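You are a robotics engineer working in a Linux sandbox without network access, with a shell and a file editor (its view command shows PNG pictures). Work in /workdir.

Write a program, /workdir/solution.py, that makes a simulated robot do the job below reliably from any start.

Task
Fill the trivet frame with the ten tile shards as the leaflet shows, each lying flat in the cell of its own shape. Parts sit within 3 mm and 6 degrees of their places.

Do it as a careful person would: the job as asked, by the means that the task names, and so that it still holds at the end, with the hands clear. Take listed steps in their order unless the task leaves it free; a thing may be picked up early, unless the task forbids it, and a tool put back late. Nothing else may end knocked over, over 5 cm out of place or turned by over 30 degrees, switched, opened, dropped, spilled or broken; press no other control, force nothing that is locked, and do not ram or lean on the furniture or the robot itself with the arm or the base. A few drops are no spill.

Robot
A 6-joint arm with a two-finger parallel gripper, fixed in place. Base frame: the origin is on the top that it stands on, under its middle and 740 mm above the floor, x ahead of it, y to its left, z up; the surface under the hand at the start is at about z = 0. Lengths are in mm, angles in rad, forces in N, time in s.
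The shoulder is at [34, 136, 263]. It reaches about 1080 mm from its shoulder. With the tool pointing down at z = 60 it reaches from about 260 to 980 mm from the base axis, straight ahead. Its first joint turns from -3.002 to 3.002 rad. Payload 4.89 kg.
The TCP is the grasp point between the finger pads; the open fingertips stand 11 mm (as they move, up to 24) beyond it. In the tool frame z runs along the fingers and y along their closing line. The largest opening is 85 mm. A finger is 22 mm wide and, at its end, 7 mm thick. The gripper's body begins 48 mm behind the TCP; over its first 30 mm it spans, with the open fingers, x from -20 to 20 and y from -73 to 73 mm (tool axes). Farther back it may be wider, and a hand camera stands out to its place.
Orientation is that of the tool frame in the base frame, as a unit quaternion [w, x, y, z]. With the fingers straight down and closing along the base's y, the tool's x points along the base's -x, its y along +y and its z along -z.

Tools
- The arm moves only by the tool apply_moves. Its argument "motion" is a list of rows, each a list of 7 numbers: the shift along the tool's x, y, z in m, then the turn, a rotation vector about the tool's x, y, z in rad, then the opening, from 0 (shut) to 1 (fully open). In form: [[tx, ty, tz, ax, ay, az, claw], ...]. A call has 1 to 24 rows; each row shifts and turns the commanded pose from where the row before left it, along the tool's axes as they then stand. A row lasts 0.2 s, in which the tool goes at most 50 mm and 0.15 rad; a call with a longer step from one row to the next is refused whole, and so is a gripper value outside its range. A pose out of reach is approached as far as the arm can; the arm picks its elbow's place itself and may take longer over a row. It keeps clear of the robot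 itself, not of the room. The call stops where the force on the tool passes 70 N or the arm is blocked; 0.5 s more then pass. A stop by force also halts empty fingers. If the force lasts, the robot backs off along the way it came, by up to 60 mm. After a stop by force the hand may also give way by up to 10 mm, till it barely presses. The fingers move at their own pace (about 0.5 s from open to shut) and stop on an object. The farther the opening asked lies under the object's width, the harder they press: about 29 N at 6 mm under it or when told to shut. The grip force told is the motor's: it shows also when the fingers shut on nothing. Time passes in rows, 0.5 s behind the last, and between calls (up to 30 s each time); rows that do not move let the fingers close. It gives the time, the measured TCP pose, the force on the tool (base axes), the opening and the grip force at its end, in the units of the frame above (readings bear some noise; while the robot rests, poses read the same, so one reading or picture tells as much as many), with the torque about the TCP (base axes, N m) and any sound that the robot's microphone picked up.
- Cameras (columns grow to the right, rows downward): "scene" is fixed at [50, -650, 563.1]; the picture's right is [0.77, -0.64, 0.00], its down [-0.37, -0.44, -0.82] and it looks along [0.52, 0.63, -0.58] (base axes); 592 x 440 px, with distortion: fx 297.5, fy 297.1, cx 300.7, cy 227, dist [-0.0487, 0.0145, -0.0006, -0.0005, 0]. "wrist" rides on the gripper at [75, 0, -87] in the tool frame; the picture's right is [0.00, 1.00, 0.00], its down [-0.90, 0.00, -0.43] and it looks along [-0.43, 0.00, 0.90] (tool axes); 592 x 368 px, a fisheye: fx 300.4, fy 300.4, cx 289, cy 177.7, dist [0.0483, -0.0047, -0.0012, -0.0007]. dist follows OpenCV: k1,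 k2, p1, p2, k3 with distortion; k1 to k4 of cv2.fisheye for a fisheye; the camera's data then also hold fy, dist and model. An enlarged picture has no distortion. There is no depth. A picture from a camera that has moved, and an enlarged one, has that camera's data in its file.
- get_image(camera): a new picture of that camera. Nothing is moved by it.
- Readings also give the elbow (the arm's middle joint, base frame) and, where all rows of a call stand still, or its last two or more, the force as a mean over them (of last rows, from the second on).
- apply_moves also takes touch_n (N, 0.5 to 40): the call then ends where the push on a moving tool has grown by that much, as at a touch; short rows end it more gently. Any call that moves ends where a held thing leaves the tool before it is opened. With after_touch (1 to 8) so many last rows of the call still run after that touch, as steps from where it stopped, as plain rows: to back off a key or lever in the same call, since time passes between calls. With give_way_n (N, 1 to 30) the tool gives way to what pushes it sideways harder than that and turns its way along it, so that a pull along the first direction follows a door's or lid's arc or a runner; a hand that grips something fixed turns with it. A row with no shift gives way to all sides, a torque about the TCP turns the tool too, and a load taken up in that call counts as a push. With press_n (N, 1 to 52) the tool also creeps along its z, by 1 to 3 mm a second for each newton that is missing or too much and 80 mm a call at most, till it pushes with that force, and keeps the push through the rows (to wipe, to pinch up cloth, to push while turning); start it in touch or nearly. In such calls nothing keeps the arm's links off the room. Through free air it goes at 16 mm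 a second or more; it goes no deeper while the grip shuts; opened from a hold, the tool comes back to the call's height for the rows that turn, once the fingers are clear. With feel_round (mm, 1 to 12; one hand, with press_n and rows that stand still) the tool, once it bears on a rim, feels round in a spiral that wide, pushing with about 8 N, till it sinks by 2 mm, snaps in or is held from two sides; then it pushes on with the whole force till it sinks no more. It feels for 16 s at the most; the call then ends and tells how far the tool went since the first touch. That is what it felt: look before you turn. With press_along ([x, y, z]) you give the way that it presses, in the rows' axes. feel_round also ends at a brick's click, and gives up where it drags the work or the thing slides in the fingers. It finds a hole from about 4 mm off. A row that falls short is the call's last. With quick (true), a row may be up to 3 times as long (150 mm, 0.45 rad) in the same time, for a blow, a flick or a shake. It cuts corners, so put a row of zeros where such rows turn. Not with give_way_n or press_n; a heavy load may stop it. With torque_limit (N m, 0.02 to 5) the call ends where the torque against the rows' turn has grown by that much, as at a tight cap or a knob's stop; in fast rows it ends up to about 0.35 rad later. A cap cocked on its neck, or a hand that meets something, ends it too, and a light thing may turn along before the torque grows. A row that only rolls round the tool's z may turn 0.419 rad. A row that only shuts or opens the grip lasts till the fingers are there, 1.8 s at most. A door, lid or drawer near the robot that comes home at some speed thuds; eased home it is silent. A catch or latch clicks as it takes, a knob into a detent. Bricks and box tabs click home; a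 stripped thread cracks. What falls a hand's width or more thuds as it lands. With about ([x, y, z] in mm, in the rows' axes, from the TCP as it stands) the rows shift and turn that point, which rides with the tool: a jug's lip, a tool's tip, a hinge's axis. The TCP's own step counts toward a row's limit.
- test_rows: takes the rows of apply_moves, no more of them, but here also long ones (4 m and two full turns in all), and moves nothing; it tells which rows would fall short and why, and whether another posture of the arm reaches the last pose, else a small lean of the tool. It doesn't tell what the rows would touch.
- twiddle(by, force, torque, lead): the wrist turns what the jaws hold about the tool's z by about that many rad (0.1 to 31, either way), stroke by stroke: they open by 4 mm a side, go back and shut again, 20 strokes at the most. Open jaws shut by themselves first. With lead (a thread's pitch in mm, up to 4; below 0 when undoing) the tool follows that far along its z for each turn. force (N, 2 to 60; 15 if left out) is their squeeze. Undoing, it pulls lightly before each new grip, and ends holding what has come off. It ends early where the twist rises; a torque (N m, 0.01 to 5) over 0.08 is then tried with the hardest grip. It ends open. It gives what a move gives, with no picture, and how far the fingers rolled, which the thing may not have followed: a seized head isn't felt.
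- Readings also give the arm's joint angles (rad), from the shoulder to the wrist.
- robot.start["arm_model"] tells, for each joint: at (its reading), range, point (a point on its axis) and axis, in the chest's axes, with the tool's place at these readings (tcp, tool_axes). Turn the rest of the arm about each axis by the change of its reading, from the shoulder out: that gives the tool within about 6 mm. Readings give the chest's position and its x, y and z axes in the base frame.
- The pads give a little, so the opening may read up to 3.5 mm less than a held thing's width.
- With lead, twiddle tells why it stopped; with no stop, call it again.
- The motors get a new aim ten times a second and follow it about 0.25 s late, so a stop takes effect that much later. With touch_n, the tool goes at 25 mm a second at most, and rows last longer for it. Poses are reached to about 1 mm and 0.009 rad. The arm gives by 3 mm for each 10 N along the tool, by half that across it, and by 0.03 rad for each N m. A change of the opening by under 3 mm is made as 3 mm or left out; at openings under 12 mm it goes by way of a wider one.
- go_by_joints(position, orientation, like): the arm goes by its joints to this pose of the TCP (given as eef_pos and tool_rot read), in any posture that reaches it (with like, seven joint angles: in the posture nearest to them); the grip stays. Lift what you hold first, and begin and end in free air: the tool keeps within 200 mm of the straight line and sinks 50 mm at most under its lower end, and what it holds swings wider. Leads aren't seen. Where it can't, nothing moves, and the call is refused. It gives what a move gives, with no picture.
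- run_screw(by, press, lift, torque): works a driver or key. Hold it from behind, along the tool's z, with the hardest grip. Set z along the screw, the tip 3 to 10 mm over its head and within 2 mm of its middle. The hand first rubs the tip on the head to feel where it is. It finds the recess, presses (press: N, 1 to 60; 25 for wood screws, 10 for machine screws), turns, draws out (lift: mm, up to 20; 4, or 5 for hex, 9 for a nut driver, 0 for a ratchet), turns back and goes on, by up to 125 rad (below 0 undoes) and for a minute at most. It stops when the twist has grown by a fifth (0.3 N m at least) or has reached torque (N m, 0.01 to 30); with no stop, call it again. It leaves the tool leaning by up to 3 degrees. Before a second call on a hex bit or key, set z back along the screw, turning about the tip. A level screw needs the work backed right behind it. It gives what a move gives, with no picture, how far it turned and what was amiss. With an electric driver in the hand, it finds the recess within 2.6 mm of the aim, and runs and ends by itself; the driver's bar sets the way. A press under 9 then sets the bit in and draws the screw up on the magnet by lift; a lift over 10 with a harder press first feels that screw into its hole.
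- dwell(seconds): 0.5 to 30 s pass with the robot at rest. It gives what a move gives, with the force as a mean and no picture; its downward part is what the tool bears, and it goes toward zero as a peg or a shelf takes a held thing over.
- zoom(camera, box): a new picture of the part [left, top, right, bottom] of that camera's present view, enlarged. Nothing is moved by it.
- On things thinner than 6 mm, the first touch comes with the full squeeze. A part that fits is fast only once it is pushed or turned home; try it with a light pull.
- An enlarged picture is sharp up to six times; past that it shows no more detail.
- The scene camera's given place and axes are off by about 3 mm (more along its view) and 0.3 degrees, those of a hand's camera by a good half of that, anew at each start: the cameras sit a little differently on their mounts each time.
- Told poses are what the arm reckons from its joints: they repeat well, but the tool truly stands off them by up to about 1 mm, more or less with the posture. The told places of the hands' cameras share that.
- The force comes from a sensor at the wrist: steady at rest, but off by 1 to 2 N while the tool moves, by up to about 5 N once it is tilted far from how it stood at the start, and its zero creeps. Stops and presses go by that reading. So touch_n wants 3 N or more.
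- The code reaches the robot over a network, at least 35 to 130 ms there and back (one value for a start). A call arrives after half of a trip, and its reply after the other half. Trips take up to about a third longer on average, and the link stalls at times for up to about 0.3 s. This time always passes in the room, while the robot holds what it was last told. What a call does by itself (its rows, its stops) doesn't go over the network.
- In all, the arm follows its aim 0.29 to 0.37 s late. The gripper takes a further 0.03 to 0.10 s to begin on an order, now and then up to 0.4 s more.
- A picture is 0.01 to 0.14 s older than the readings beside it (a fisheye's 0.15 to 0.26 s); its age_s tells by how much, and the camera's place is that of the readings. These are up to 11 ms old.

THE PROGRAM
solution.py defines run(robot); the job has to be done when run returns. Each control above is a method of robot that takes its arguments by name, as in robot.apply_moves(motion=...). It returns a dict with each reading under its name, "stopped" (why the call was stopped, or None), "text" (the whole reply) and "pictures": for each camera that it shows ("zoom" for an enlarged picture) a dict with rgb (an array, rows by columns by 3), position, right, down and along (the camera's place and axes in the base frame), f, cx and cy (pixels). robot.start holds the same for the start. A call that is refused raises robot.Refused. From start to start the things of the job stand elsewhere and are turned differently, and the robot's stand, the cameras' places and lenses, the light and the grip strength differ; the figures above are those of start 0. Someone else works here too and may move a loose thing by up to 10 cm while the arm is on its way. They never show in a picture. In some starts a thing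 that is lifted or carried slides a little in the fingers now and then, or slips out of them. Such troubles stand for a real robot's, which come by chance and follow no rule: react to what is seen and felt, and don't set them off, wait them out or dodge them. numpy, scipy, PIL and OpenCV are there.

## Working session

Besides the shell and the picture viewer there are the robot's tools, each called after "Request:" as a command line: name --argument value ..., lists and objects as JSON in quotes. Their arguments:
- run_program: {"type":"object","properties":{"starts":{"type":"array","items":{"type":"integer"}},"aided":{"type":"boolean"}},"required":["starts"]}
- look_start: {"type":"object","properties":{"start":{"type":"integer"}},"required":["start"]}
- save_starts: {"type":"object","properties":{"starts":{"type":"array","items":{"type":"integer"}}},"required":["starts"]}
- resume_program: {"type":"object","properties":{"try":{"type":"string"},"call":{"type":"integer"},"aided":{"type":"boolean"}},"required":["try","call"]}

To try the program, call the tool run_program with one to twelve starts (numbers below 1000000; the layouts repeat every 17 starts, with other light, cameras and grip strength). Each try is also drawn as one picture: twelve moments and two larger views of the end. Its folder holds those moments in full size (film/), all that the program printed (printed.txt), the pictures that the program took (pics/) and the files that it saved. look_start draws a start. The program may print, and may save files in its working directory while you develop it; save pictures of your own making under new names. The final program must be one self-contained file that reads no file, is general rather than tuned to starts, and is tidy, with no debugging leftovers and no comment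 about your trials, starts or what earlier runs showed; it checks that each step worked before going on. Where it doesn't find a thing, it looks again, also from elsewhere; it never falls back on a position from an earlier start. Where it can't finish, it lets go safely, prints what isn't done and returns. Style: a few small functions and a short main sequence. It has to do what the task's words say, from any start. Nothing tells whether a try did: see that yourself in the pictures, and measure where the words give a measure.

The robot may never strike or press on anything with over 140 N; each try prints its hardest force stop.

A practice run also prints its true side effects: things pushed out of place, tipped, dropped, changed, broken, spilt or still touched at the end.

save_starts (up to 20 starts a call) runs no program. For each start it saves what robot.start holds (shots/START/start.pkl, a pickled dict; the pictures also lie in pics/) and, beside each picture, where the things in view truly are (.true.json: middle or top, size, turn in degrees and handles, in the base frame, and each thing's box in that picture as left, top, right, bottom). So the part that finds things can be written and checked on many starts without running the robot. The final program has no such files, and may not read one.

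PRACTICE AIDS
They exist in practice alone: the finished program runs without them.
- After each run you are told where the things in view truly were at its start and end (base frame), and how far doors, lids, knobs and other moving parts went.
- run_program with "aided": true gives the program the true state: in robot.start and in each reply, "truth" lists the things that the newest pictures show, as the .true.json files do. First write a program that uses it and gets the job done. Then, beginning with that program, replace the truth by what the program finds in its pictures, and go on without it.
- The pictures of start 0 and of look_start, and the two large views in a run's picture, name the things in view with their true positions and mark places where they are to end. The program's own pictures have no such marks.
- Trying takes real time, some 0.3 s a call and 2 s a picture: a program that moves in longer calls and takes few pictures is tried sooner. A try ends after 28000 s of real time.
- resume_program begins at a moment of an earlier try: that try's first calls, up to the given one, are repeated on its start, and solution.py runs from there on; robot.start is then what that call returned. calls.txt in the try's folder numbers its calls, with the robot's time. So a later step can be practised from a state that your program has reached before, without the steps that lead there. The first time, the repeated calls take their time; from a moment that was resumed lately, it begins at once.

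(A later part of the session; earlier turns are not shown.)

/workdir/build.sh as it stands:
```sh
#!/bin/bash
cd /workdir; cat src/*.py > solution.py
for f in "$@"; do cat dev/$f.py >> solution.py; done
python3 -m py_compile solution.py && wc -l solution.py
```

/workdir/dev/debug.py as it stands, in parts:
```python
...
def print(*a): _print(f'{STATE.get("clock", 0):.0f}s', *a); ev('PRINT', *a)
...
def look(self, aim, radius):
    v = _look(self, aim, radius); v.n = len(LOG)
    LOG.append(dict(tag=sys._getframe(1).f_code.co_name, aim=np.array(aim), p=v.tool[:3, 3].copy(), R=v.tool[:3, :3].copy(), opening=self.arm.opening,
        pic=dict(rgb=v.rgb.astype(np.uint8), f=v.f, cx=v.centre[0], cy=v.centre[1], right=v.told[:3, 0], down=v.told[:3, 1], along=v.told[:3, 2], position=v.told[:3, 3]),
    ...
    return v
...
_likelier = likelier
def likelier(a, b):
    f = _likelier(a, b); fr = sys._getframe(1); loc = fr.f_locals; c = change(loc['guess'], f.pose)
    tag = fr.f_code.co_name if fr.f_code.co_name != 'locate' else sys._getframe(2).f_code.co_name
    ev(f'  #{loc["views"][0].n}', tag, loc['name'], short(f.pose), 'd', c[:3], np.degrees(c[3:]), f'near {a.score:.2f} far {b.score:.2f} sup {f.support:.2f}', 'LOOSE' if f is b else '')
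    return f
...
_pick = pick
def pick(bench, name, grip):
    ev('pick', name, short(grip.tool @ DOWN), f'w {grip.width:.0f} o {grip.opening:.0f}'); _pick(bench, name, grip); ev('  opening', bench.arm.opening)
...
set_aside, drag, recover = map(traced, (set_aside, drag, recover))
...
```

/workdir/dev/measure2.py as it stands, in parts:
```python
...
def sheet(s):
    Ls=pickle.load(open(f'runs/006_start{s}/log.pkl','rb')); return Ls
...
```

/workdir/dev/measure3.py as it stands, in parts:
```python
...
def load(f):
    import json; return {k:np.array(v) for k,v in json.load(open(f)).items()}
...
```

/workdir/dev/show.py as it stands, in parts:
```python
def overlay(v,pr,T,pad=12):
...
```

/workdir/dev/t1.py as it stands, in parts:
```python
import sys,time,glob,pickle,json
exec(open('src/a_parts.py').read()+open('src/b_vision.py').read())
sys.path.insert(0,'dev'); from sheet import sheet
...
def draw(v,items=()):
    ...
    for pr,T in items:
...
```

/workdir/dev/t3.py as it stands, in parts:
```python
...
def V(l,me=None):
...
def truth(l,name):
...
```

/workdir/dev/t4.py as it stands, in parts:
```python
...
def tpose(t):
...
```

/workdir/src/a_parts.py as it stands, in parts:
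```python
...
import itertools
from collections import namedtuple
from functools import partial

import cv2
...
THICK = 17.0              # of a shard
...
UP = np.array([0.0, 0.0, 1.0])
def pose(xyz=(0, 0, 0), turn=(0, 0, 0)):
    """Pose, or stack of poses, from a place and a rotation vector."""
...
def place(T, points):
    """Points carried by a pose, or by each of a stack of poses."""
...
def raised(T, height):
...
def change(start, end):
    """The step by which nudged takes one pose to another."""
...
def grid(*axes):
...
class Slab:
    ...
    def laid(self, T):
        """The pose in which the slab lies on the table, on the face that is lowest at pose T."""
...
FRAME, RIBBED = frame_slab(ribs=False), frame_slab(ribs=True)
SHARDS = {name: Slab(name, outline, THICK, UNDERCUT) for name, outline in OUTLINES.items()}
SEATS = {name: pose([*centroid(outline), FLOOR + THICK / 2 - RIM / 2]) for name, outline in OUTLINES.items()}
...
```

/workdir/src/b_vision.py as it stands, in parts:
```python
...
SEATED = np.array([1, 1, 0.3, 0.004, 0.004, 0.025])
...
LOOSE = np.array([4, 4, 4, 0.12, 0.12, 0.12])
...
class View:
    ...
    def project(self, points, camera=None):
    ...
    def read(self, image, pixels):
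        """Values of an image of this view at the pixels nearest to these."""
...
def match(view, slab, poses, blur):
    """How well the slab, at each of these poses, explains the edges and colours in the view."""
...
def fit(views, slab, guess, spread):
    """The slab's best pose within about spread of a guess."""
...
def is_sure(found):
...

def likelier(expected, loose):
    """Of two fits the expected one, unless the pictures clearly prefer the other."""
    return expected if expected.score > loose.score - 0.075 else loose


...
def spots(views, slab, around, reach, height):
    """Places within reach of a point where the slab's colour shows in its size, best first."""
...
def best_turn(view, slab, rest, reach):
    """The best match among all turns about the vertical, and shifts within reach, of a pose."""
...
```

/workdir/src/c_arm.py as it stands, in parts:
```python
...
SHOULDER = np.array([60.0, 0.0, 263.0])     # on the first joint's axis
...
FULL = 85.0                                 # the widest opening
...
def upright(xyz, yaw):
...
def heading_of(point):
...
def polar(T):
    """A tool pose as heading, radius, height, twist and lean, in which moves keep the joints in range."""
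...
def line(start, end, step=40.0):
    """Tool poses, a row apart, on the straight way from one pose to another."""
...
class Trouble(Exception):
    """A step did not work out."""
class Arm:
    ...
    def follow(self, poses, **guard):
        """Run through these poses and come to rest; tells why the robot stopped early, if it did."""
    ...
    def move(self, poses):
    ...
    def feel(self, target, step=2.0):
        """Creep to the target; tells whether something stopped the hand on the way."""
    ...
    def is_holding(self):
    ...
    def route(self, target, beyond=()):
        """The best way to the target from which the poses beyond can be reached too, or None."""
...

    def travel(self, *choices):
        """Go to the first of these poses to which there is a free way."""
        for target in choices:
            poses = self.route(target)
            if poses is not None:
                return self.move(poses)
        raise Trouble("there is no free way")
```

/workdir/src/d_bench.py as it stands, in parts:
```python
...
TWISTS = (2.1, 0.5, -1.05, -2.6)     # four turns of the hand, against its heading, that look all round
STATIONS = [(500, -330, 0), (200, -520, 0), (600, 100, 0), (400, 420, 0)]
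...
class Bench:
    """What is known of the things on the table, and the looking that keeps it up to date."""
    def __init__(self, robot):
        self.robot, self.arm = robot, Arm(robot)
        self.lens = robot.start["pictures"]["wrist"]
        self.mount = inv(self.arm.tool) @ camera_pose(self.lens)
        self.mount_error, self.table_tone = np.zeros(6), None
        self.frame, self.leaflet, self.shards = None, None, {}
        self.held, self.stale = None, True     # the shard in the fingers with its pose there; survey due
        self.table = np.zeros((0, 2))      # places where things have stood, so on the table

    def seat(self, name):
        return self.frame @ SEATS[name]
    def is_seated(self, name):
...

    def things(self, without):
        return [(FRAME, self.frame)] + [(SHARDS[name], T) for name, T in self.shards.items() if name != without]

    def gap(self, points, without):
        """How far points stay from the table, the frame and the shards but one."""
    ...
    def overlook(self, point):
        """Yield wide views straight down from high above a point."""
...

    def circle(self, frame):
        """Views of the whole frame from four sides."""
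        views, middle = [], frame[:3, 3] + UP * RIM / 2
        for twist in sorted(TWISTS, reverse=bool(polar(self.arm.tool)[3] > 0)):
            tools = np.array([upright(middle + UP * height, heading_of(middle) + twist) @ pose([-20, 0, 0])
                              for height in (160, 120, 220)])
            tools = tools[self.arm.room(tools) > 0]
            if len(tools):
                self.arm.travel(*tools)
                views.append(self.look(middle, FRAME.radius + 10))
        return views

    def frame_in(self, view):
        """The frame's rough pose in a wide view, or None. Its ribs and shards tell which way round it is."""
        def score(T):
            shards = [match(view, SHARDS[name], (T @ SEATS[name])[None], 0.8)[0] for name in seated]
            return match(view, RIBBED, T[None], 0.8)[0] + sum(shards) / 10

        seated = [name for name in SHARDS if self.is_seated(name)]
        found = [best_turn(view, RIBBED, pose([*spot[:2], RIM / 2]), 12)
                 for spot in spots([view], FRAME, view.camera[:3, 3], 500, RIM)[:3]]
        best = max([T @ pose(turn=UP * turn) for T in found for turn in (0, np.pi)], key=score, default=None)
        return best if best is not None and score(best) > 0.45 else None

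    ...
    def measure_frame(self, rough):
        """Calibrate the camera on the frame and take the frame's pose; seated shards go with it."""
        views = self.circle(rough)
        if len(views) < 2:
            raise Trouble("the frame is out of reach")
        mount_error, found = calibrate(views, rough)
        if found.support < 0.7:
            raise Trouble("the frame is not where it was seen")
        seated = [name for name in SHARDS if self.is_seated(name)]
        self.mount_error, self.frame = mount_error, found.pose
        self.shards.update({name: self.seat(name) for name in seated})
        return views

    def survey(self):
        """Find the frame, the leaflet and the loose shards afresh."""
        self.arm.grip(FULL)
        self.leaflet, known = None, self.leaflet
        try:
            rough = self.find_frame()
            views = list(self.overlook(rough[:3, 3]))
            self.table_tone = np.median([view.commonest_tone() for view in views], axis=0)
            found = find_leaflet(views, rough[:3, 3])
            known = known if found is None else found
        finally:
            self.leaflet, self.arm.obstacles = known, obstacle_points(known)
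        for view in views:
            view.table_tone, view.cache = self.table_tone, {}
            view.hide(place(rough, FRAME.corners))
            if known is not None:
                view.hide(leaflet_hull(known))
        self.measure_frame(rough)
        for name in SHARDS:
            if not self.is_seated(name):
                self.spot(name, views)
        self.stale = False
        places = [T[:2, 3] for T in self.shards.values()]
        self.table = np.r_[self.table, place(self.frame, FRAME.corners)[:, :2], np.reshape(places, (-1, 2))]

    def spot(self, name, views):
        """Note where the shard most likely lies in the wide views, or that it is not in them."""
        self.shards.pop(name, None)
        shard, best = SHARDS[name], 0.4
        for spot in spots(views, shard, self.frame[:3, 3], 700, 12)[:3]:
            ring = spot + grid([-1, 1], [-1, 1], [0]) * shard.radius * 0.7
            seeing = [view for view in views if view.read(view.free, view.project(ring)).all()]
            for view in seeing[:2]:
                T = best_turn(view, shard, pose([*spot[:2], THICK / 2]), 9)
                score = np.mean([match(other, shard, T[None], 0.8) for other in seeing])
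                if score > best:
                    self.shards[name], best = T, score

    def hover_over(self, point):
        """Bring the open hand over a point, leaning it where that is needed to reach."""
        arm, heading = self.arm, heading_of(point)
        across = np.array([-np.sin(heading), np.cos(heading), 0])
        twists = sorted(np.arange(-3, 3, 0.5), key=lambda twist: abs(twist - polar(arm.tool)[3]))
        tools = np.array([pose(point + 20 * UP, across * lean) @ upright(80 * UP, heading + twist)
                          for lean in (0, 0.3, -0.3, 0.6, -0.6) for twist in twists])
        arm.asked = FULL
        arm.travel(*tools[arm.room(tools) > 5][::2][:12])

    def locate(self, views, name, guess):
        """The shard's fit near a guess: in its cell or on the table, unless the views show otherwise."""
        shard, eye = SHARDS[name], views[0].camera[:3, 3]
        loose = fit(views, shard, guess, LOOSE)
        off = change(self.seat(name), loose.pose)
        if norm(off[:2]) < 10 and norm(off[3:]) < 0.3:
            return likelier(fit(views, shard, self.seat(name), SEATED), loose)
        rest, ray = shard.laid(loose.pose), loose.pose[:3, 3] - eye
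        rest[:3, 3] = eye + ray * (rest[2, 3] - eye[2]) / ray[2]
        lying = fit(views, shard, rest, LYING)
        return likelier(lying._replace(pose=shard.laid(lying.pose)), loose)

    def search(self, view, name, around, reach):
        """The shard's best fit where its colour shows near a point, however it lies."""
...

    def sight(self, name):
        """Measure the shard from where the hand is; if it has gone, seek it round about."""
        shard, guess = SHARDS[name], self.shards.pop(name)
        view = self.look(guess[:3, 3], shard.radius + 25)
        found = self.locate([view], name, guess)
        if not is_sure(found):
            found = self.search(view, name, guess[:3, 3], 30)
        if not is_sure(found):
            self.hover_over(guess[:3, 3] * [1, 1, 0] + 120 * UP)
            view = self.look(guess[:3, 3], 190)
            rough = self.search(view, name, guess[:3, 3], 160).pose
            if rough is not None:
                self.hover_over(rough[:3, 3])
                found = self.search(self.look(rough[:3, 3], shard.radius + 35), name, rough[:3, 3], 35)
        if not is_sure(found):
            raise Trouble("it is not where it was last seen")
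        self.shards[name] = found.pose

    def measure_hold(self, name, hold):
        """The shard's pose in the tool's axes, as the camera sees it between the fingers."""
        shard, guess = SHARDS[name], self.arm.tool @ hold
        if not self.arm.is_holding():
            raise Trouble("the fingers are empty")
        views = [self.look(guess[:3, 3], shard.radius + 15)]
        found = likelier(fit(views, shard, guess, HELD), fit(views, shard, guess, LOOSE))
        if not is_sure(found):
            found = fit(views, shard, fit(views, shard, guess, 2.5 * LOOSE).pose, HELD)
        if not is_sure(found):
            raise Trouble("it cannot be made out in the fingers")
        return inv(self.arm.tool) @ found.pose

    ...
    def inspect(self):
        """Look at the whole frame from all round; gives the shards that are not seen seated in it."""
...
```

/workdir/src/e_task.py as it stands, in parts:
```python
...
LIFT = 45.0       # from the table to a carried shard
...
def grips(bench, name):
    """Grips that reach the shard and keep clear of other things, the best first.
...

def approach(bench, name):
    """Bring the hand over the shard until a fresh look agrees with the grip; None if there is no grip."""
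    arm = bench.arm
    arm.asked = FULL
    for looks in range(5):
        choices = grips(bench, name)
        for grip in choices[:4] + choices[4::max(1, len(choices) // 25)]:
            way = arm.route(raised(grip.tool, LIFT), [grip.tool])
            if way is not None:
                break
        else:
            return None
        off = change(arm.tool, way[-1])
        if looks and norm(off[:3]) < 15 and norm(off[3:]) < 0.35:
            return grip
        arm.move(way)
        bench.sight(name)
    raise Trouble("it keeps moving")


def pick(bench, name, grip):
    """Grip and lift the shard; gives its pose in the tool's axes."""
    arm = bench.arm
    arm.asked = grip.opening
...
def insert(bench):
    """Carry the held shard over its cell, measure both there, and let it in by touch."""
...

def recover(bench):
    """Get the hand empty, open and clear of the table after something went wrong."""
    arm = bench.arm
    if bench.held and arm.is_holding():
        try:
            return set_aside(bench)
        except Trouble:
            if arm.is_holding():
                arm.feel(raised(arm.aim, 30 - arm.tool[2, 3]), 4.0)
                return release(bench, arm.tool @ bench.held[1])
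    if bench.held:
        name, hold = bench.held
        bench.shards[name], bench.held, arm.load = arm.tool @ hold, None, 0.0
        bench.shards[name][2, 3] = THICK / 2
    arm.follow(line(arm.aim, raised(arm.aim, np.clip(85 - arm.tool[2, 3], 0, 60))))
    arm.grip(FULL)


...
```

Request:
run_program --starts '[4,13]' --aided true

```text
start 4: the program ran to its end; ended at 331 s after 266 calls; force stops 0; side effects: none; picture: runs/010_start4/film.png
truly, at the start (base frame, mm): trivet frame middle [530.0, -220.0, 11.0], turned 180.0 degrees; red tile shard middle [481.0, -395.0, 9.0], turned 108.0 degrees; purple tile shard middle [350.0, -343.0, 9.0], turned -6.0 degrees; white tile shard middle [810.0, -265.0, 9.0], turned -15.0 degrees; green tile shard middle [569.0, -389.0, 9.0], turned 160.0 degrees; grey tile shard middle [536.0, -75.0, 9.0], turned 29.0 degrees; yellow tile shard middle [687.0, -161.0, 9.0], turned 133.0 degrees; black tile shard middle [917.0, -281.0, 9.0], turned -85.0 degrees; blue tile shard middle [292.0, -274.0, 9.0], turned 159.0 degrees; orange tile shard middle [720.0, -354.0, 9.0], turned 159.0 degrees; pink tile shard middle [449.0, -4.0, 9.0], turned -98.0 degrees; leaflet middle [481.0, -561.0, 133.0], turned -175.0 degrees
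truly, at the end (base frame, mm): trivet frame middle [530.0, -220.0, 11.0], turned 180.0 degrees; red tile shard middle [586.0, -273.0, 25.0], turned 180.0 degrees; purple tile shard middle [537.0, -268.0, 25.0], turned 180.0 degrees; white tile shard middle [482.0, -274.0, 25.0], turned 179.0 degrees; green tile shard middle [490.0, -242.0, 25.0], turned 180.0 degrees; grey tile shard middle [590.0, -224.0, 25.0], turned 180.0 degrees; yellow tile shard middle [549.0, -221.0, 25.0], turned 179.0 degrees; black tile shard middle [492.0, -209.0, 25.0], turned 180.0 degrees; blue tile shard middle [575.0, -171.0, 25.0], turned 180.0 degrees; orange tile shard middle [517.0, -170.0, 25.0], turned 180.0 degrees; pink tile shard middle [477.0, -168.0, 25.0], turned 180.0 degrees; leaflet middle [481.0, -561.0, 133.0], turned -175.0 degrees
331s Not done: black

start 13: the program ran to its end; ended at 317 s after 255 calls; force stops 0; side effects: none; picture: runs/010_start13/film.png
truly, at the start (base frame, mm): trivet frame middle [576.0, -257.0, 11.0], turned 179.0 degrees; red tile shard middle [421.0, -266.0, 9.0], turned -37.0 degrees; purple tile shard middle [353.0, -367.0, 9.0], turned -107.0 degrees; white tile shard middle [765.0, -173.0, 9.0], turned -17.0 degrees; green tile shard middle [844.0, -353.0, 9.0], turned -174.0 degrees; grey tile shard middle [445.0, -402.0, 9.0], turned -77.0 degrees; yellow tile shard middle [706.0, -423.0, 9.0], turned 66.0 degrees; black tile shard middle [732.0, -309.0, 9.0], turned -105.0 degrees; blue tile shard middle [581.0, -420.0, 9.0], turned -156.0 degrees; orange tile shard middle [556.0, -38.0, 9.0], turned -39.0 degrees; pink tile shard middle [346.0, -236.0, 9.0], turned -162.0 degrees; leaflet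 middle [569.0, -576.0, 133.0], turned -179.0 degrees
truly, at the end (base frame, mm): trivet frame middle [576.0, -256.0, 11.0], turned 178.0 degrees; red tile shard middle [630.0, -312.0, 25.0], turned 179.0 degrees; purple tile shard middle [583.0, -305.0, 25.0], turned 179.0 degrees; white tile shard middle [526.0, -308.0, 25.0], turned 178.0 degrees; green tile shard middle [534.0, -278.0, 25.0], turned 178.0 degrees; grey tile shard middle [636.0, -261.0, 25.0], turned 179.0 degrees; yellow tile shard middle [596.0, -259.0, 25.0], turned 178.0 degrees; black tile shard middle [539.0, -245.0, 25.0], turned 179.0 degrees; blue tile shard middle [623.0, -208.0, 25.0], turned 178.0 degrees; orange tile shard middle [565.0, -206.0, 25.0], turned 178.0 degrees; pink tile shard middle [524.0, -202.0, 25.0], turned 179.0 degrees; leaflet middle [569.0, -576.0, 133.0], turned -179.0 degrees
183s yellow shard: stopped in row 4: the held thing left the tool
317s All ten shards lie in their cells.
```

```bash
cd /workdir; cut -c1-200 runs/010_start4/events.txt | grep -v "frame \[.*0\.[0-9][0-9] [01]\.[0-9][0-9]$" | grep -E "release|PRINT|STOP|FORCE|inspect|LOOSE|search|cpu|black|set_aside|drag"; echo; grep -E "release|PRINT|STOP|FORCE|inspect|LOOSE|search|cpu|yellow|set_aside|drag" runs/010_start13/events.txt | cut -c1-200
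```

```text
   35 green [ 573. -391.] 161; white [ 818. -265.] -15; purple [ 350. -340.] -7; red [ 479. -395.] 108; black [ 917. -287.] -85; yellow [ 690. -164.] 133; grey [535. -75.] 28; pink [447.  -8.] -99; or
   62 release at [ 0.5 -0.5  0.4 -0.1 -0.2  0. ] tips z 27.6
   87 release at [ 0.5 -1.   5.7  0.1 -0.  -0.1] tips z 32.9
  114 release at [-0.8 -0.3  0.5  0.   0.2 -0. ] tips z 27.4
  138 release at [ 0.2 -0.1  0.4 -0.1 -0.   0.1] tips z 27.7
  146   #29 sight black [ 915.9 -287.4    8.5] yaw -85.1 tilt 0.0 d [-1.4  0.   0. ] [-0.  -0.  -0.1] near 0.58 far 0.64 sup 0.92 
  146 pick black [ 914.8 -279.4   34.9] yaw -82.2 tilt 0.0 w 33 o 45
  152   #30 measure_hold black [ 915.8 -286.9   54.5] yaw -85.0 tilt 0.1 d [-0.   0.1  0.8] [ 0.1 -0.2  0.1] near 0.61 far 0.63 sup 1.00 
  156   #32 measure_hold black [ 488.4 -208.2   52.7] yaw 179.9 tilt 0.3 d [ 1.2 -0.6  0.3] [ 0.3  0.1 -0.1] near 0.55 far 0.56 sup 1.00 
  161 release at [ 0.  -0.1  6.4 -0.   0.  -0.1] tips z 32.9
  165   #33 sight black [ 489.  -207.5   27.5] yaw 179.9 tilt 2.1 d [ 1.1 -0.4  2.9] [ 0.2 -2.1 -0.1] near 0.45 far 0.53 sup 1.00 LOOSE
  165 drag black [ 494.4 -207.1  101.4] 85.2
  176   #34 sight black [ 489.8 -207.7   26. ] yaw -179.5 tilt 8.9 d [ 1.9 -0.5  1.5] [-0.5  8.9  0.5] near 0.42 far 0.51 sup 0.96 LOOSE
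  176 drag black [ 487.2 -207.4  100.6] 85.2
  187   #35 sight black [ 490.1 -207.8   25.1] yaw -179.3 tilt 10.6 d [ 2.2 -0.6  0.6] [-1.6 10.4  0.9] near 0.45 far 0.52 sup 0.98 LOOSE
  187 drag black [ 489.5 -206.9  100.9] 85.2
  198   #36 sight black [ 490.1 -208.1   26.4] yaw -179.5 tilt 9.3 d [ 2.2 -0.9  1.8] [-0.1  9.3  0.5] near 0.42 far 0.50 sup 0.98 LOOSE
  217 release at [-0.7  0.   6.1 -0.1  0.1  0.1] tips z 33.3
  242 release at [ 0.4 -1.1  6.3 -0.1  0.2 -0.1] tips z 33.2
  266 release at [-0.2 -0.3  5.1  0.1 -0.3  0.2] tips z 32.8
  290 release at [-0.1 -0.5  5.3  0.1 -0.2 -0.1] tips z 32.3
  313 release at [ 0.2 -1.6  4.6 -0.3 -0.2  0. ] tips z 32.9
  331   #62 inspect green [ 492.1 -242.4   24.5] yaw 179.9 tilt 0.1 d [1.1 0.7 0. ] [0. 0. 0.] near 0.61 far 0.63 sup 0.98 
  331   #62 inspect white [ 478.3 -276.7   24.6] yaw 179.1 tilt 0.1 d [ 0.1 -0.8  0.1] [ 0.   0.1 -0.9] near 0.62 far 0.64 sup 0.98 
  331   #62 inspect purple [ 537.6 -272.    24.6] yaw 179.7 tilt 0.1 d [-0.3  0.2  0.1] [ 0.  -0.  -0.2] near 0.61 far 0.62 sup 0.98 
  331   #62 inspect red [ 585.7 -275.7   24.4] yaw 179.6 tilt 0.0 d [ 0.8  0.4 -0.1] [-0.  -0.  -0.4] near 0.56 far 0.57 sup 0.92 
  331   #62 inspect yellow [ 551.9 -221.9   24.6] yaw 179.5 tilt 0.1 d [-0.2  0.3  0.1] [-0.1 -0.  -0.5] near 0.63 far 0.64 sup 0.99 
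  331   #62 inspect grey [ 592.7 -224.3   24.5] yaw 179.6 tilt 0.1 d [ 0.3 -0.3 -0. ] [ 0.   0.  -0.3] near 0.59 far 0.59 sup 0.89 
  331   #62 inspect pink [ 471.8 -166.3   24.6] yaw 179.8 tilt 0.0 d [0.2 0.1 0.1] [ 0.  -0.  -0.1] near 0.58 far 0.59 sup 0.88 
  331   #62 inspect orange [ 520.3 -170.1   24.6] yaw 180.0 tilt 0.0 d [0.8 0.3 0.1] [0. 0. 0.] near 0.66 far 0.67 sup 0.99 
  331   #62 inspect blue [ 576.5 -168.7   24.4] yaw 179.8 tilt 0.0 d [ 0.  -0.3 -0.1] [ 0.   0.  -0.2] near 0.61 far 0.61 sup 0.95 
  331 PRINT Not done: black
  331 cpu 61 real 406 calls 155 pics 66

   34 green [ 847. -354.] -173; white [ 768. -175.] -18; purple [ 357. -371.] -106; red [ 424. -268.] -37; black [ 730. -319.] -105; yellow [ 703. -429.] 65; grey [ 446. -404.] -78; pink [ 337. -239.]
   57   #12 measure_hold green [ 540.2 -279.3   51.2] yaw 178.7 tilt 2.5 d [ 4.3 -0.4 -0.7] [-0.5  2.5  0.1] near 0.39 far 0.58 sup 1.00 LOOSE
   65 release at [-0.  -0.2  0.7  0.  -0.2 -0. ] tips z 28.3
   91 release at [ 0.1 -0.6  5.7  0.2 -0.1  0.2] tips z 32.6
  115 release at [-0.1  0.2  0.1 -0.1 -0.2  0.1] tips z 27.7
  144 release at [ 0.3  0.2  0.2  0.2  0.1 -0. ] tips z 27.7
  167 release at [-0.9  0.9  5.8  0.2  0.2  0.2] tips z 32.9
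  176   #36 sight yellow [ 704.6 -425.7    8.5] yaw 65.5 tilt 0.0 d [1.9 2.9 0. ] [-0.   0.   0.1] near 0.55 far 0.61 sup 0.82 
  176 pick yellow [ 711.5 -429.8   34.5] yaw -35.6 tilt 0.0 w 37 o 49
  183 STOP stopped in row 4: the held thing left the tool [711.4, -430.4, 80.4] 28.1 [-0.2, 0.3, 0.2]
  183 PRINT yellow shard: stopped in row 4: the held thing left the tool
  187   #37 sight yellow [ 701.5 -425.8    8.5] yaw 63.8 tilt 0.0 d [-3.3  0.3  0. ] [ 0.  -0.  -2.2] near 0.54 far 0.60 sup 0.94 
  187 pick yellow [ 708.2 -430.1   34.5] yaw -37.3 tilt 0.0 w 37 o 49
  194   #38 measure_hold yellow [ 701.1 -426.6   53.3] yaw 64.4 tilt 1.1 d [-0.5 -0.8  0.5] [ 0.  -1.1  0.6] near 0.58 far 0.60 sup 0.97 
  199   #40 measure_hold yellow [ 597.6 -261.    51.6] yaw 178.2 tilt 0.5 d [-0.6 -1.3  0.1] [-0.4 -0.3  0. ] near 0.57 far 0.58 sup 1.00 
  204 release at [0.4 0.1 5.6 0.1 0.1 0.2] tips z 32.7
  207   #41 sight yellow [ 598.3 -259.5   24.8] yaw 178.5 tilt 0.1 d [0.5 0.3 0.2] [-0.1  0.1 -0. ] near 0.55 far 0.60 sup 0.98 
  228 release at [-0.3  0.3  5.1 -0.1 -0.   0.1] tips z 32.8
  251 release at [ 0.4  0.5  5.6  0.1 -0.2  0.1] tips z 32.9
  278 release at [-0.2  0.6  5.5  0.   0.3 -0. ] tips z 32.9
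  301 release at [-1.2 -0.1  5.  -0.1  0.1 -0.3] tips z 32.7
  317   #62 inspect green [ 535.5 -278.    24.8] yaw 178.3 tilt 0.1 d [-0.5  0.5  0.2] [ 0.   0.  -0.1] near 0.61 far 0.63 sup 1.00 
  317   #62 inspect white [ 521.8 -311.7   24.9] yaw 178.2 tilt 0.1 d [-0.5 -0.8  0.4] [-0.1  0.  -0.2] near 0.58 far 0.63 sup 0.95 
  317   #62 inspect purple [ 582.6 -309.4   24.7] yaw 178.7 tilt 0.1 d [ 0.6 -0.5  0.2] [-0.  -0.1  0.3] near 0.58 far 0.59 sup 0.94 
  317   #62 inspect red [ 629.9 -315.3   24.8] yaw 178.7 tilt 0.0 d [ 0.9 -1.3  0.3] [0.  0.  0.3] near 0.58 far 0.61 sup 0.99 
  317   #62 inspect black [ 532.7 -243.    24.7] yaw 178.4 tilt 0.0 d [-0.7 -0.4  0.2] [-0.  0.  0.] near 0.55 far 0.57 sup 0.99 
  317   #62 inspect yellow [ 597.9 -260.2   24.8] yaw 178.1 tilt 0.0 d [ 0.3 -0.9  0.3] [ 0.  -0.  -0.3] near 0.61 far 0.65 sup 0.99 
  317   #62 inspect grey [ 638.2 -262.2   24.8] yaw 178.6 tilt 0.0 d [ 0.3 -0.1  0.3] [-0.   0.   0.2] near 0.58 far 0.60 sup 0.92 
  317   #62 inspect pink [ 518.7 -200.6   24.8] yaw 179.2 tilt 0.1 d [0.1 0.6 0.3] [ 0.  -0.1  0.8] near 0.57 far 0.60 sup 0.92 
  317   #62 inspect orange [ 567.1 -206.6   24.8] yaw 178.0 tilt 0.1 d [ 0.7 -0.   0.3] [ 0.   0.  -0.4] near 0.64 far 0.66 sup 0.99 
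  317   #62 inspect blue [ 623.5 -206.4   24.7] yaw 178.1 tilt 0.0 d [-0.  -0.4  0.1] [ 0.   0.  -0.3] near 0.61 far 0.62 sup 0.97 
  317 PRINT All ten shards lie in their cells.
  317 cpu 67 real 399 calls 144 pics 66
```

View /workdir/runs/010_start4/film.png

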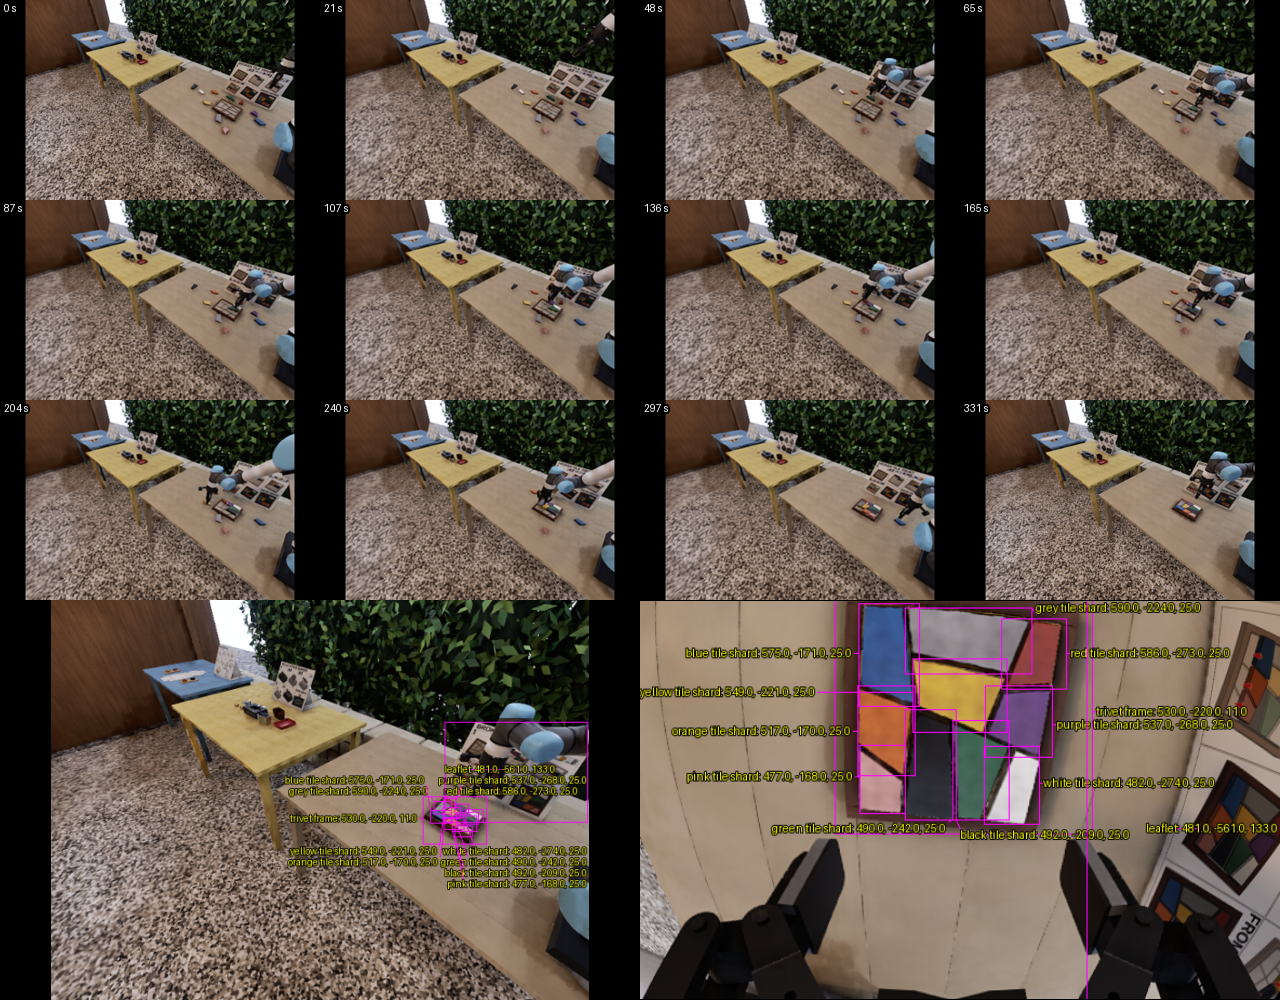

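```bash
cd /workdir && cat > dev/ov.py <<'E'
# usage: ov.py run_dir idx[:fitno] ...   overlays of logged fits
exec(open('dev/t4.py').read().split("if __name__=='__main__':\n  rng")[0])
if __name__=='__main__':
    L=pickle.load(open(f'runs/{sys.argv[1]}/log.pkl','rb')); ims=[]
    for a in sys.argv[2:]:
        i,*k=map(int,a.split(':')); l=L[i]; v=V(l)
        if not k: ims.append(cv2.copyMakeBorder(draw(v),0,max(0,v.rgb.shape[1]-v.rgb.shape[0]),0,max(0,v.rgb.shape[0]-v.rgb.shape[1]),0)); print(i,l['tag'],len(l['fits'])); continue
        n,g,sp,f=l['fits'][k[0]]; pr=FRAME if n=='frame' else SHARDS[n]
        t=truth(l,n) if l['truth'] and n!='frame' else None
        print(a,l['tag'],n,f[0][:3,3],f[1:],t and (t['tilt'],t['foot_top_z'],err(f[0],tpose(t))))
        ims.append(overlay(v,pr,f[0],25))
    sheet(ims,'view/a.png',min(3,len(ims)),640)
E
python3 dev/ov.py 010_start4 33:0 33:1 34:0
```

```text
33:0 sight black [ 488.96 -207.54   27.46] (np.float64(0.5311919311688501), np.float64(1.0)) (0, [16.0, 33.0], array([ 1.81, -0.49,  2.96,  0.19, -2.09, -0.08]))
33:1 sight black [ 487.66 -207.38   25.05] (np.float64(0.4541122915447601), np.float64(1.0)) (0, [16.0, 33.0], array([ 0.51, -0.33,  0.55, -0.  ,  0.26,  0.02]))
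34:0 sight black [ 489.76 -207.71   26.03] (np.float64(0.5056052250276779), np.float64(0.9583333333333334)) (0, [16.0, 33.0], array([ 2.61, -0.66,  1.53, -0.53,  8.92,  0.55]))
```

View /workdir/view/a.png

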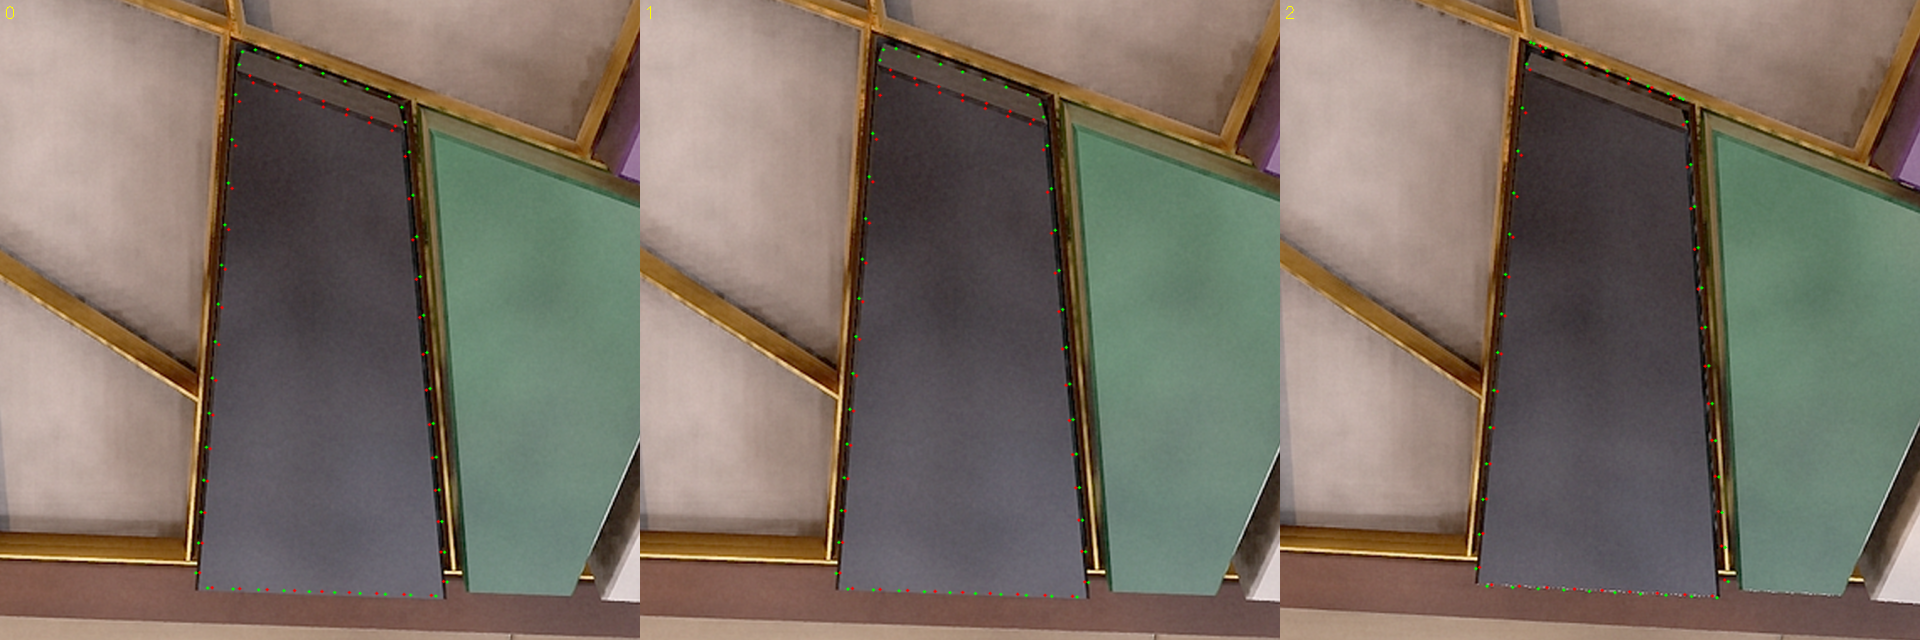

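```bash
cd /workdir && cat > dev/t5.py <<'E'
exec(open('dev/t4.py').read().split("if __name__=='__main__':\n  rng")[0])
L=pickle.load(open(f'runs/010_start4/log.pkl','rb')); vs=[V(l) for l in L[-4:]]; F=L[-1]['frame']
for n in ('black','purple','green'):
    S=F@SEATS[n]
    for w in ([0,1,2,3],[0],[1],[2],[3]):
        v=[vs[i] for i in w]; a=fit(v,SHARDS[n],S,SEATED); b=fit(v,SHARDS[n],S,LOOSE)
        print(n,w,err(a.pose,S),f'{a.score:.2f} {a.support:.2f}',err(b.pose,S),f'{b.score-a.score:.3f}')
E
python3 dev/t5.py
```

```text
black [0, 1, 2, 3] [-1.42 -0.49 -0.11 -0.    0.09 -0.05] 0.55 0.98 [-1.59 -0.49 -0.3   0.02  1.17  0.06] 0.018
black [0] [-1.22 -0.67  0.1  -0.01  0.02 -0.02] 0.59 0.98 [-1.18 -0.93  1.05 -0.14 -0.53 -0.22] 0.012
black [1] [-1.32 -0.89 -0.05 -0.02 -0.02  0.02] 0.63 1.00 [-1.9  -0.94  1.43  1.76 -2.56 -0.05] 0.036
black [2] [-1.84 -0.27 -0.02  0.06  0.01  0.02] 0.62 1.00 [-1.81 -0.21  0.32  0.21 -1.23  0.2 ] 0.017
black [3] [-1.39 -0.38  0.29 -0.03  0.13 -0.11] 0.55 0.98 [ 1.11 -0.94  2.72 -1.1   8.93  0.77] 0.054
purple [0, 1, 2, 3] [-0.71  0.18  0.03  0.02 -0.02 -0.11] 0.59 0.96 [-0.72  0.17  0.02 -0.29 -0.26 -0.06] 0.003
purple [0] [-0.64  0.09 -0.06 -0.01 -0.   -0.15] 0.71 1.00 [-0.62 -0.23  0.77 -2.98 -0.43 -0.18] 0.004
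purple [1] [-0.48 -0.32  0.18  0.04 -0.04 -0.37] 0.60 0.98 [-0.85 -0.08  1.52  1.36 -0.7  -0.05] 0.019
purple [2] [-0.92 -0.16 -0.2  -0.06  0.   -0.03] 0.60 0.98 [-0.98 -1.19 -2.66 -4.21  1.39 -0.45] 0.030
purple [3] [-0.69  0.39  0.06 -0.06  0.01 -0.01] 0.59 1.00 [-0.28  1.37  2.08  3.9   1.4  -0.71] 0.017
green [0, 1, 2, 3] [ 0.7   0.46  0.1   0.01  0.02 -0.26] 0.61 0.98 [ 0.73  0.45  0.26 -0.39  0.57 -0.2 ] 0.005
green [0] [ 0.68  0.35  0.15  0.06  0.01 -0.26] 0.65 1.00 [ 1.01  0.3   1.82  3.65  0.37 -0.17] 0.015
green [1] [ 0.86  0.35  0.1   0.06 -0.03 -0.14] 0.68 1.00 [ 0.75  0.46  0.89  0.54  1.89 -0.4 ] 0.009
green [2] [ 0.02  0.83  0.2   0.04  0.12 -0.27] 0.60 1.00 [ 0.12  1.2   1.25  2.59  1.08 -0.52] 0.057
green [3] [ 0.62  1.04 -0.09  0.06  0.14 -0.13] 0.64 1.00 [ 0.35  0.95 -0.89 -1.37  1.64 -0.07] 0.040
```

```bash
cd /workdir && cat > dev/ed.py <<'E'
A,B,C,D,T=[f'/workdir/src/{x}.py' for x in('a_parts','b_vision','c_arm','d_bench','e_task')]
def sub(f,a,b):
    s=open(f).read(); assert s.count(a)==1,(f,s.count(a),a); open(f,'w').write(s.replace(a,b))
def between(f,a,z,b):
    s=open(f).read(); i=s.index(a); j=len(s) if z is None else s.index(z,i+1); open(f,'w').write(s[:i]+b+s[j:])
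E
python3 - <<'E'
exec(open('/workdir/dev/ed.py').read())
sub(B,'''def likelier(expected, loose):
    """Of two fits the expected one, unless the pictures clearly prefer the other."""
    return expected if expected.score > loose.score - 0.075 else loose''','''def likelier(expected, loose, margin):
    """Of two fits the expected one, unless the pictures prefer the other by a margin."""
    return expected if expected.score > loose.score - margin else loose''')
between(D,'    def circle(','    def frame_in(','''    def circle(self, slab, T):
        """Views of the slab from as many of four sides as the hand can get to."""
        views, arm, top = [], self.arm, T[:3, 3] + UP * 10
        for twist in sorted(TWISTS, reverse=bool(polar(arm.tool)[3] > 0)):
            tools = np.array([upright(top + UP * (30 + slab.radius + extra), heading_of(top) + twist)
                              for extra in (0, -30, 60)]) @ pose([-20, 0, 0])
            way = arm.first_route(tools[arm.room(tools) > 0])
            if way is not None:
                arm.move(way)
                views.append(self.look(top, slab.radius + 15))
        return views

''')
sub(D,"views = self.circle(rough)","views = self.circle(FRAME, rough)")
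between(C,'    def travel(',None,'''    def first_route(self, targets):
        """The way to the first of these poses to which there is one, or None."""
        return next((way for way in map(self.route, targets) if way is not None), None)

    def travel(self, *choices):
        way = self.first_route(choices)
        if way is None:
            raise Trouble("there is no free way")
        self.move(way)
''')
sub(D,'''        self.table = np.zeros((0, 2))      # places where things have stood, so on the table
''','''        self.table = np.zeros((0, 2))      # places where things have stood, so on the table
        self.misses = {name: [] for name in SHARDS}     # places where a close look did not find it
''')
sub(D,'''    def things(self''','''    def is_lying(self, name):
        """Whether the shard rests flat on the table, on whichever face."""
        return np.allclose(SHARDS[name].laid(self.shards[name]), self.shards[name], atol=0.001)

    def things(self''')
sub(D,"                self.spot(name, views)\n","                self.spot(name, views, 0.4)\n")
between(D,'    def spot(','    def hover_over(','''    def spot(self, name, views, least):
        """Note where the shard most likely lies in the wide views, or that it is not in them."""
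        self.shards.pop(name, None)
        shard, best = SHARDS[name], least
        places = [spot for spot in spots(views, shard, self.frame[:3, 3], 700, 12)
                  if all(norm((spot - miss)[:2]) > 40 for miss in self.misses[name][-2:])]
        for spot in places[:3]:
            ring = spot + grid([-1, 1], [-1, 1], [0]) * shard.radius * 0.7
            seeing = [view for view in views if view.read(view.free, view.project(ring)).all()]
            for view in seeing[:2]:
                T = best_turn(view, shard, pose([*spot[:2], THICK / 2]), 9)
                score = np.mean([match(other, shard, T[None], 0.8) for other in seeing])
                if score > best:
                    self.shards[name], best = T, score

    def seek(self, name):
        """Look for a missing shard from above, from one station after another."""
        for station in self.frame[:3, 3], *STATIONS:
            self.spot(name, list(self.overlook(np.array(station))), 0.3)
            if name in self.shards:
                self.hover_over(self.shards[name][:3, 3])
                return self.sight(name)
        self.misses[name].clear()
        raise Trouble("it is not to be seen")

''')
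sub(D,"self.seat(name), SEATED), loose)","self.seat(name), SEATED), loose, 0.05)")
sub(D,"shard.laid(lying.pose)), loose)","shard.laid(lying.pose)), loose, 0.07)")
sub(D,"fit(views, shard, guess, LOOSE))\n        if not is_sure","fit(views, shard, guess, LOOSE), 0.07)\n        if not is_sure")
between(D,'    def sight(','    def measure_hold(','''    def sight(self, name):
        """Measure the shard from where the hand is; if it has gone, seek it round about.

        One view cannot tell a tilt from a shift, so a shard that seems tilted is seen from all round.
        """
        shard, guess = SHARDS[name], self.shards.pop(name)
        view = self.look(guess[:3, 3], shard.radius + 25)
        found = self.locate([view], name, guess)
        if not is_sure(found):
            found = self.search(view, name, guess[:3, 3], 30)
        if not is_sure(found):
            self.hover_over(guess[:3, 3] * [1, 1, 0] + 120 * UP)
            rough = self.search(self.look(guess[:3, 3], 190), name, guess[:3, 3], 160).pose
            if rough is not None:
                self.hover_over(rough[:3, 3])
                view = self.look(rough[:3, 3], shard.radius + 35)
                found = self.search(view, name, rough[:3, 3], 35)
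        if not is_sure(found):
            self.misses[name].append(guess[:3, 3])
            raise Trouble("it is not where it was last seen")
        self.shards[name] = found.pose
        if not self.is_seated(name) and not self.is_lying(name):
            self.shards[name] = self.locate([view, *self.circle(shard, found.pose)], name, found.pose).pose

''')
between(T,'def approach(','def pick(','''def approach(bench, name):
    """Bring the hand over the shard until a fresh look agrees with the grip; None if there is no grip."""
    arm = bench.arm
    arm.asked = FULL
    for looks in range(6):
        choices, way = grips(bench, name), None
        for grip in choices[:4] + choices[4::max(1, len(choices) // 25)]:
            way = arm.route(raised(grip.tool, LIFT), [grip.tool])
            if way is not None:
                break
        if way is None and looks:
            return None
        if way is None:
            bench.hover_over(bench.shards[name][:3, 3])
        elif looks and (abs(change(arm.tool, way[-1])) < [12, 12, 12, 0.3, 0.3, 0.3]).all():
            return grip
        else:
            arm.move(way)
        bench.sight(name)
    raise Trouble("it keeps moving")


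''')
between(T,'def recover(',None,'''def roomier(bench, name):
    """The shard's pose a little way off, in the direction in which it gains the most room."""
    T, edges = bench.shards[name], place(bench.shards[name], SHARDS[name].marks[:, :3])
    ways = place(pose(turn=np.outer(np.arange(24) * np.pi / 12, UP)), [(30, 0, 0)])
    edges[:, 2] = THICK
    room = sum(bench.gap(edges + ways * share, name).min(1) for share in (0.2, 0.5, 1))
    ends = T[:3, 3] + ways[:, 0]
    room += 0.2 * bench.arm.obstacles.query(ends)[0].clip(0, 150)
    room -= 0.1 * abs(norm((ends - SHOULDER)[:, :2], axis=1) - 600)
    return pose(ways[np.argmax(room), 0]) @ T


def recover(bench):
    """Get the hand empty, open and clear of the table after something went wrong."""
    arm = bench.arm
    if bench.held and arm.is_holding():
        with suppress(Trouble):
            return set_aside(bench)
    if bench.held and arm.is_holding():
        arm.feel(raised(arm.aim, 25 - arm.tool[2, 3]), 4.0)
        arm.grip(arm.opening + 7)
    if bench.held:
        name, hold = bench.held
        bench.shards[name], bench.held, arm.load = SHARDS[name].laid(arm.tool @ hold), None, 0.0
    arm.follow(line(arm.aim, raised(arm.aim, np.clip(85 - arm.tool[2, 3], 0, 60))))
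    arm.grip(FULL)


def advance(bench, name):
    """Take the shard one step nearer to lying in its cell, and look at the result."""
    off = change(bench.seat(name), bench.shards[name])
    if norm(off[:2]) < 8 and norm(off[3:]) < 0.25 and off[2] < 8:
        drag(bench, name, bench.seat(name))
    elif grip := approach(bench, name):
        pick(bench, name, grip)
        insert(bench)
    else:
        drag(bench, name, roomier(bench, name))
    bench.sight(name)


@contextmanager
def attempt(bench, what):
    """Run a step; if it goes wrong, say so and make the hand ready for the next."""
    try:
        yield
    except (Trouble, bench.robot.Refused) as trouble:
        print(f"{what}: {trouble}")
        recover(bench)


def install(bench, name):
    """Work at one shard until it is seen seated in its cell."""
    for _ in range(6):
        with attempt(bench, f"{name} shard"):
            if bench.stale:
                bench.survey()
            if name not in bench.shards:
                bench.seek(name)
            if not bench.is_seated(name):
                advance(bench, name)
        if bench.is_seated(name):
            return


def run(robot):
    bench, amiss = Bench(robot), list(SHARDS)
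    for _ in range(2):
        for name in amiss:
            install(bench, name)
        with attempt(bench, "last check"):
            amiss = bench.inspect()
        if not amiss:
            break
    print(f"Not done: {', '.join(amiss)}" if amiss else "All ten shards lie in their cells.")
''')
sub(A,"from collections import namedtuple\n","from collections import namedtuple\nfrom contextlib import contextmanager, suppress\n")
sub('/workdir/dev/debug.py',"def likelier(a, b):\n    f = _likelier(a, b)","def likelier(a, b, m):\n    f = _likelier(a, b, m)")
E
./build.sh debug; python3 --version
cat > dev/ev.sh <<'E'
#!/bin/bash
# brief of unusual events in the given run
for d in /workdir/runs/$1*; do echo "== $(basename $d)"; grep -E "PRINT|STOP|FORCE|SOUND|LOOSE|search|cpu|set_aside|drag|survey|seek|pick .*tilt ([1-9]|[1-9][0-9])\.|topple|turn_over" $d/events.txt | cut -c1-${2:-170} | head -${3:-40}; done
E
chmod +x dev/ev.sh
```

```text
1279 solution.py
Python 3.13.15
```

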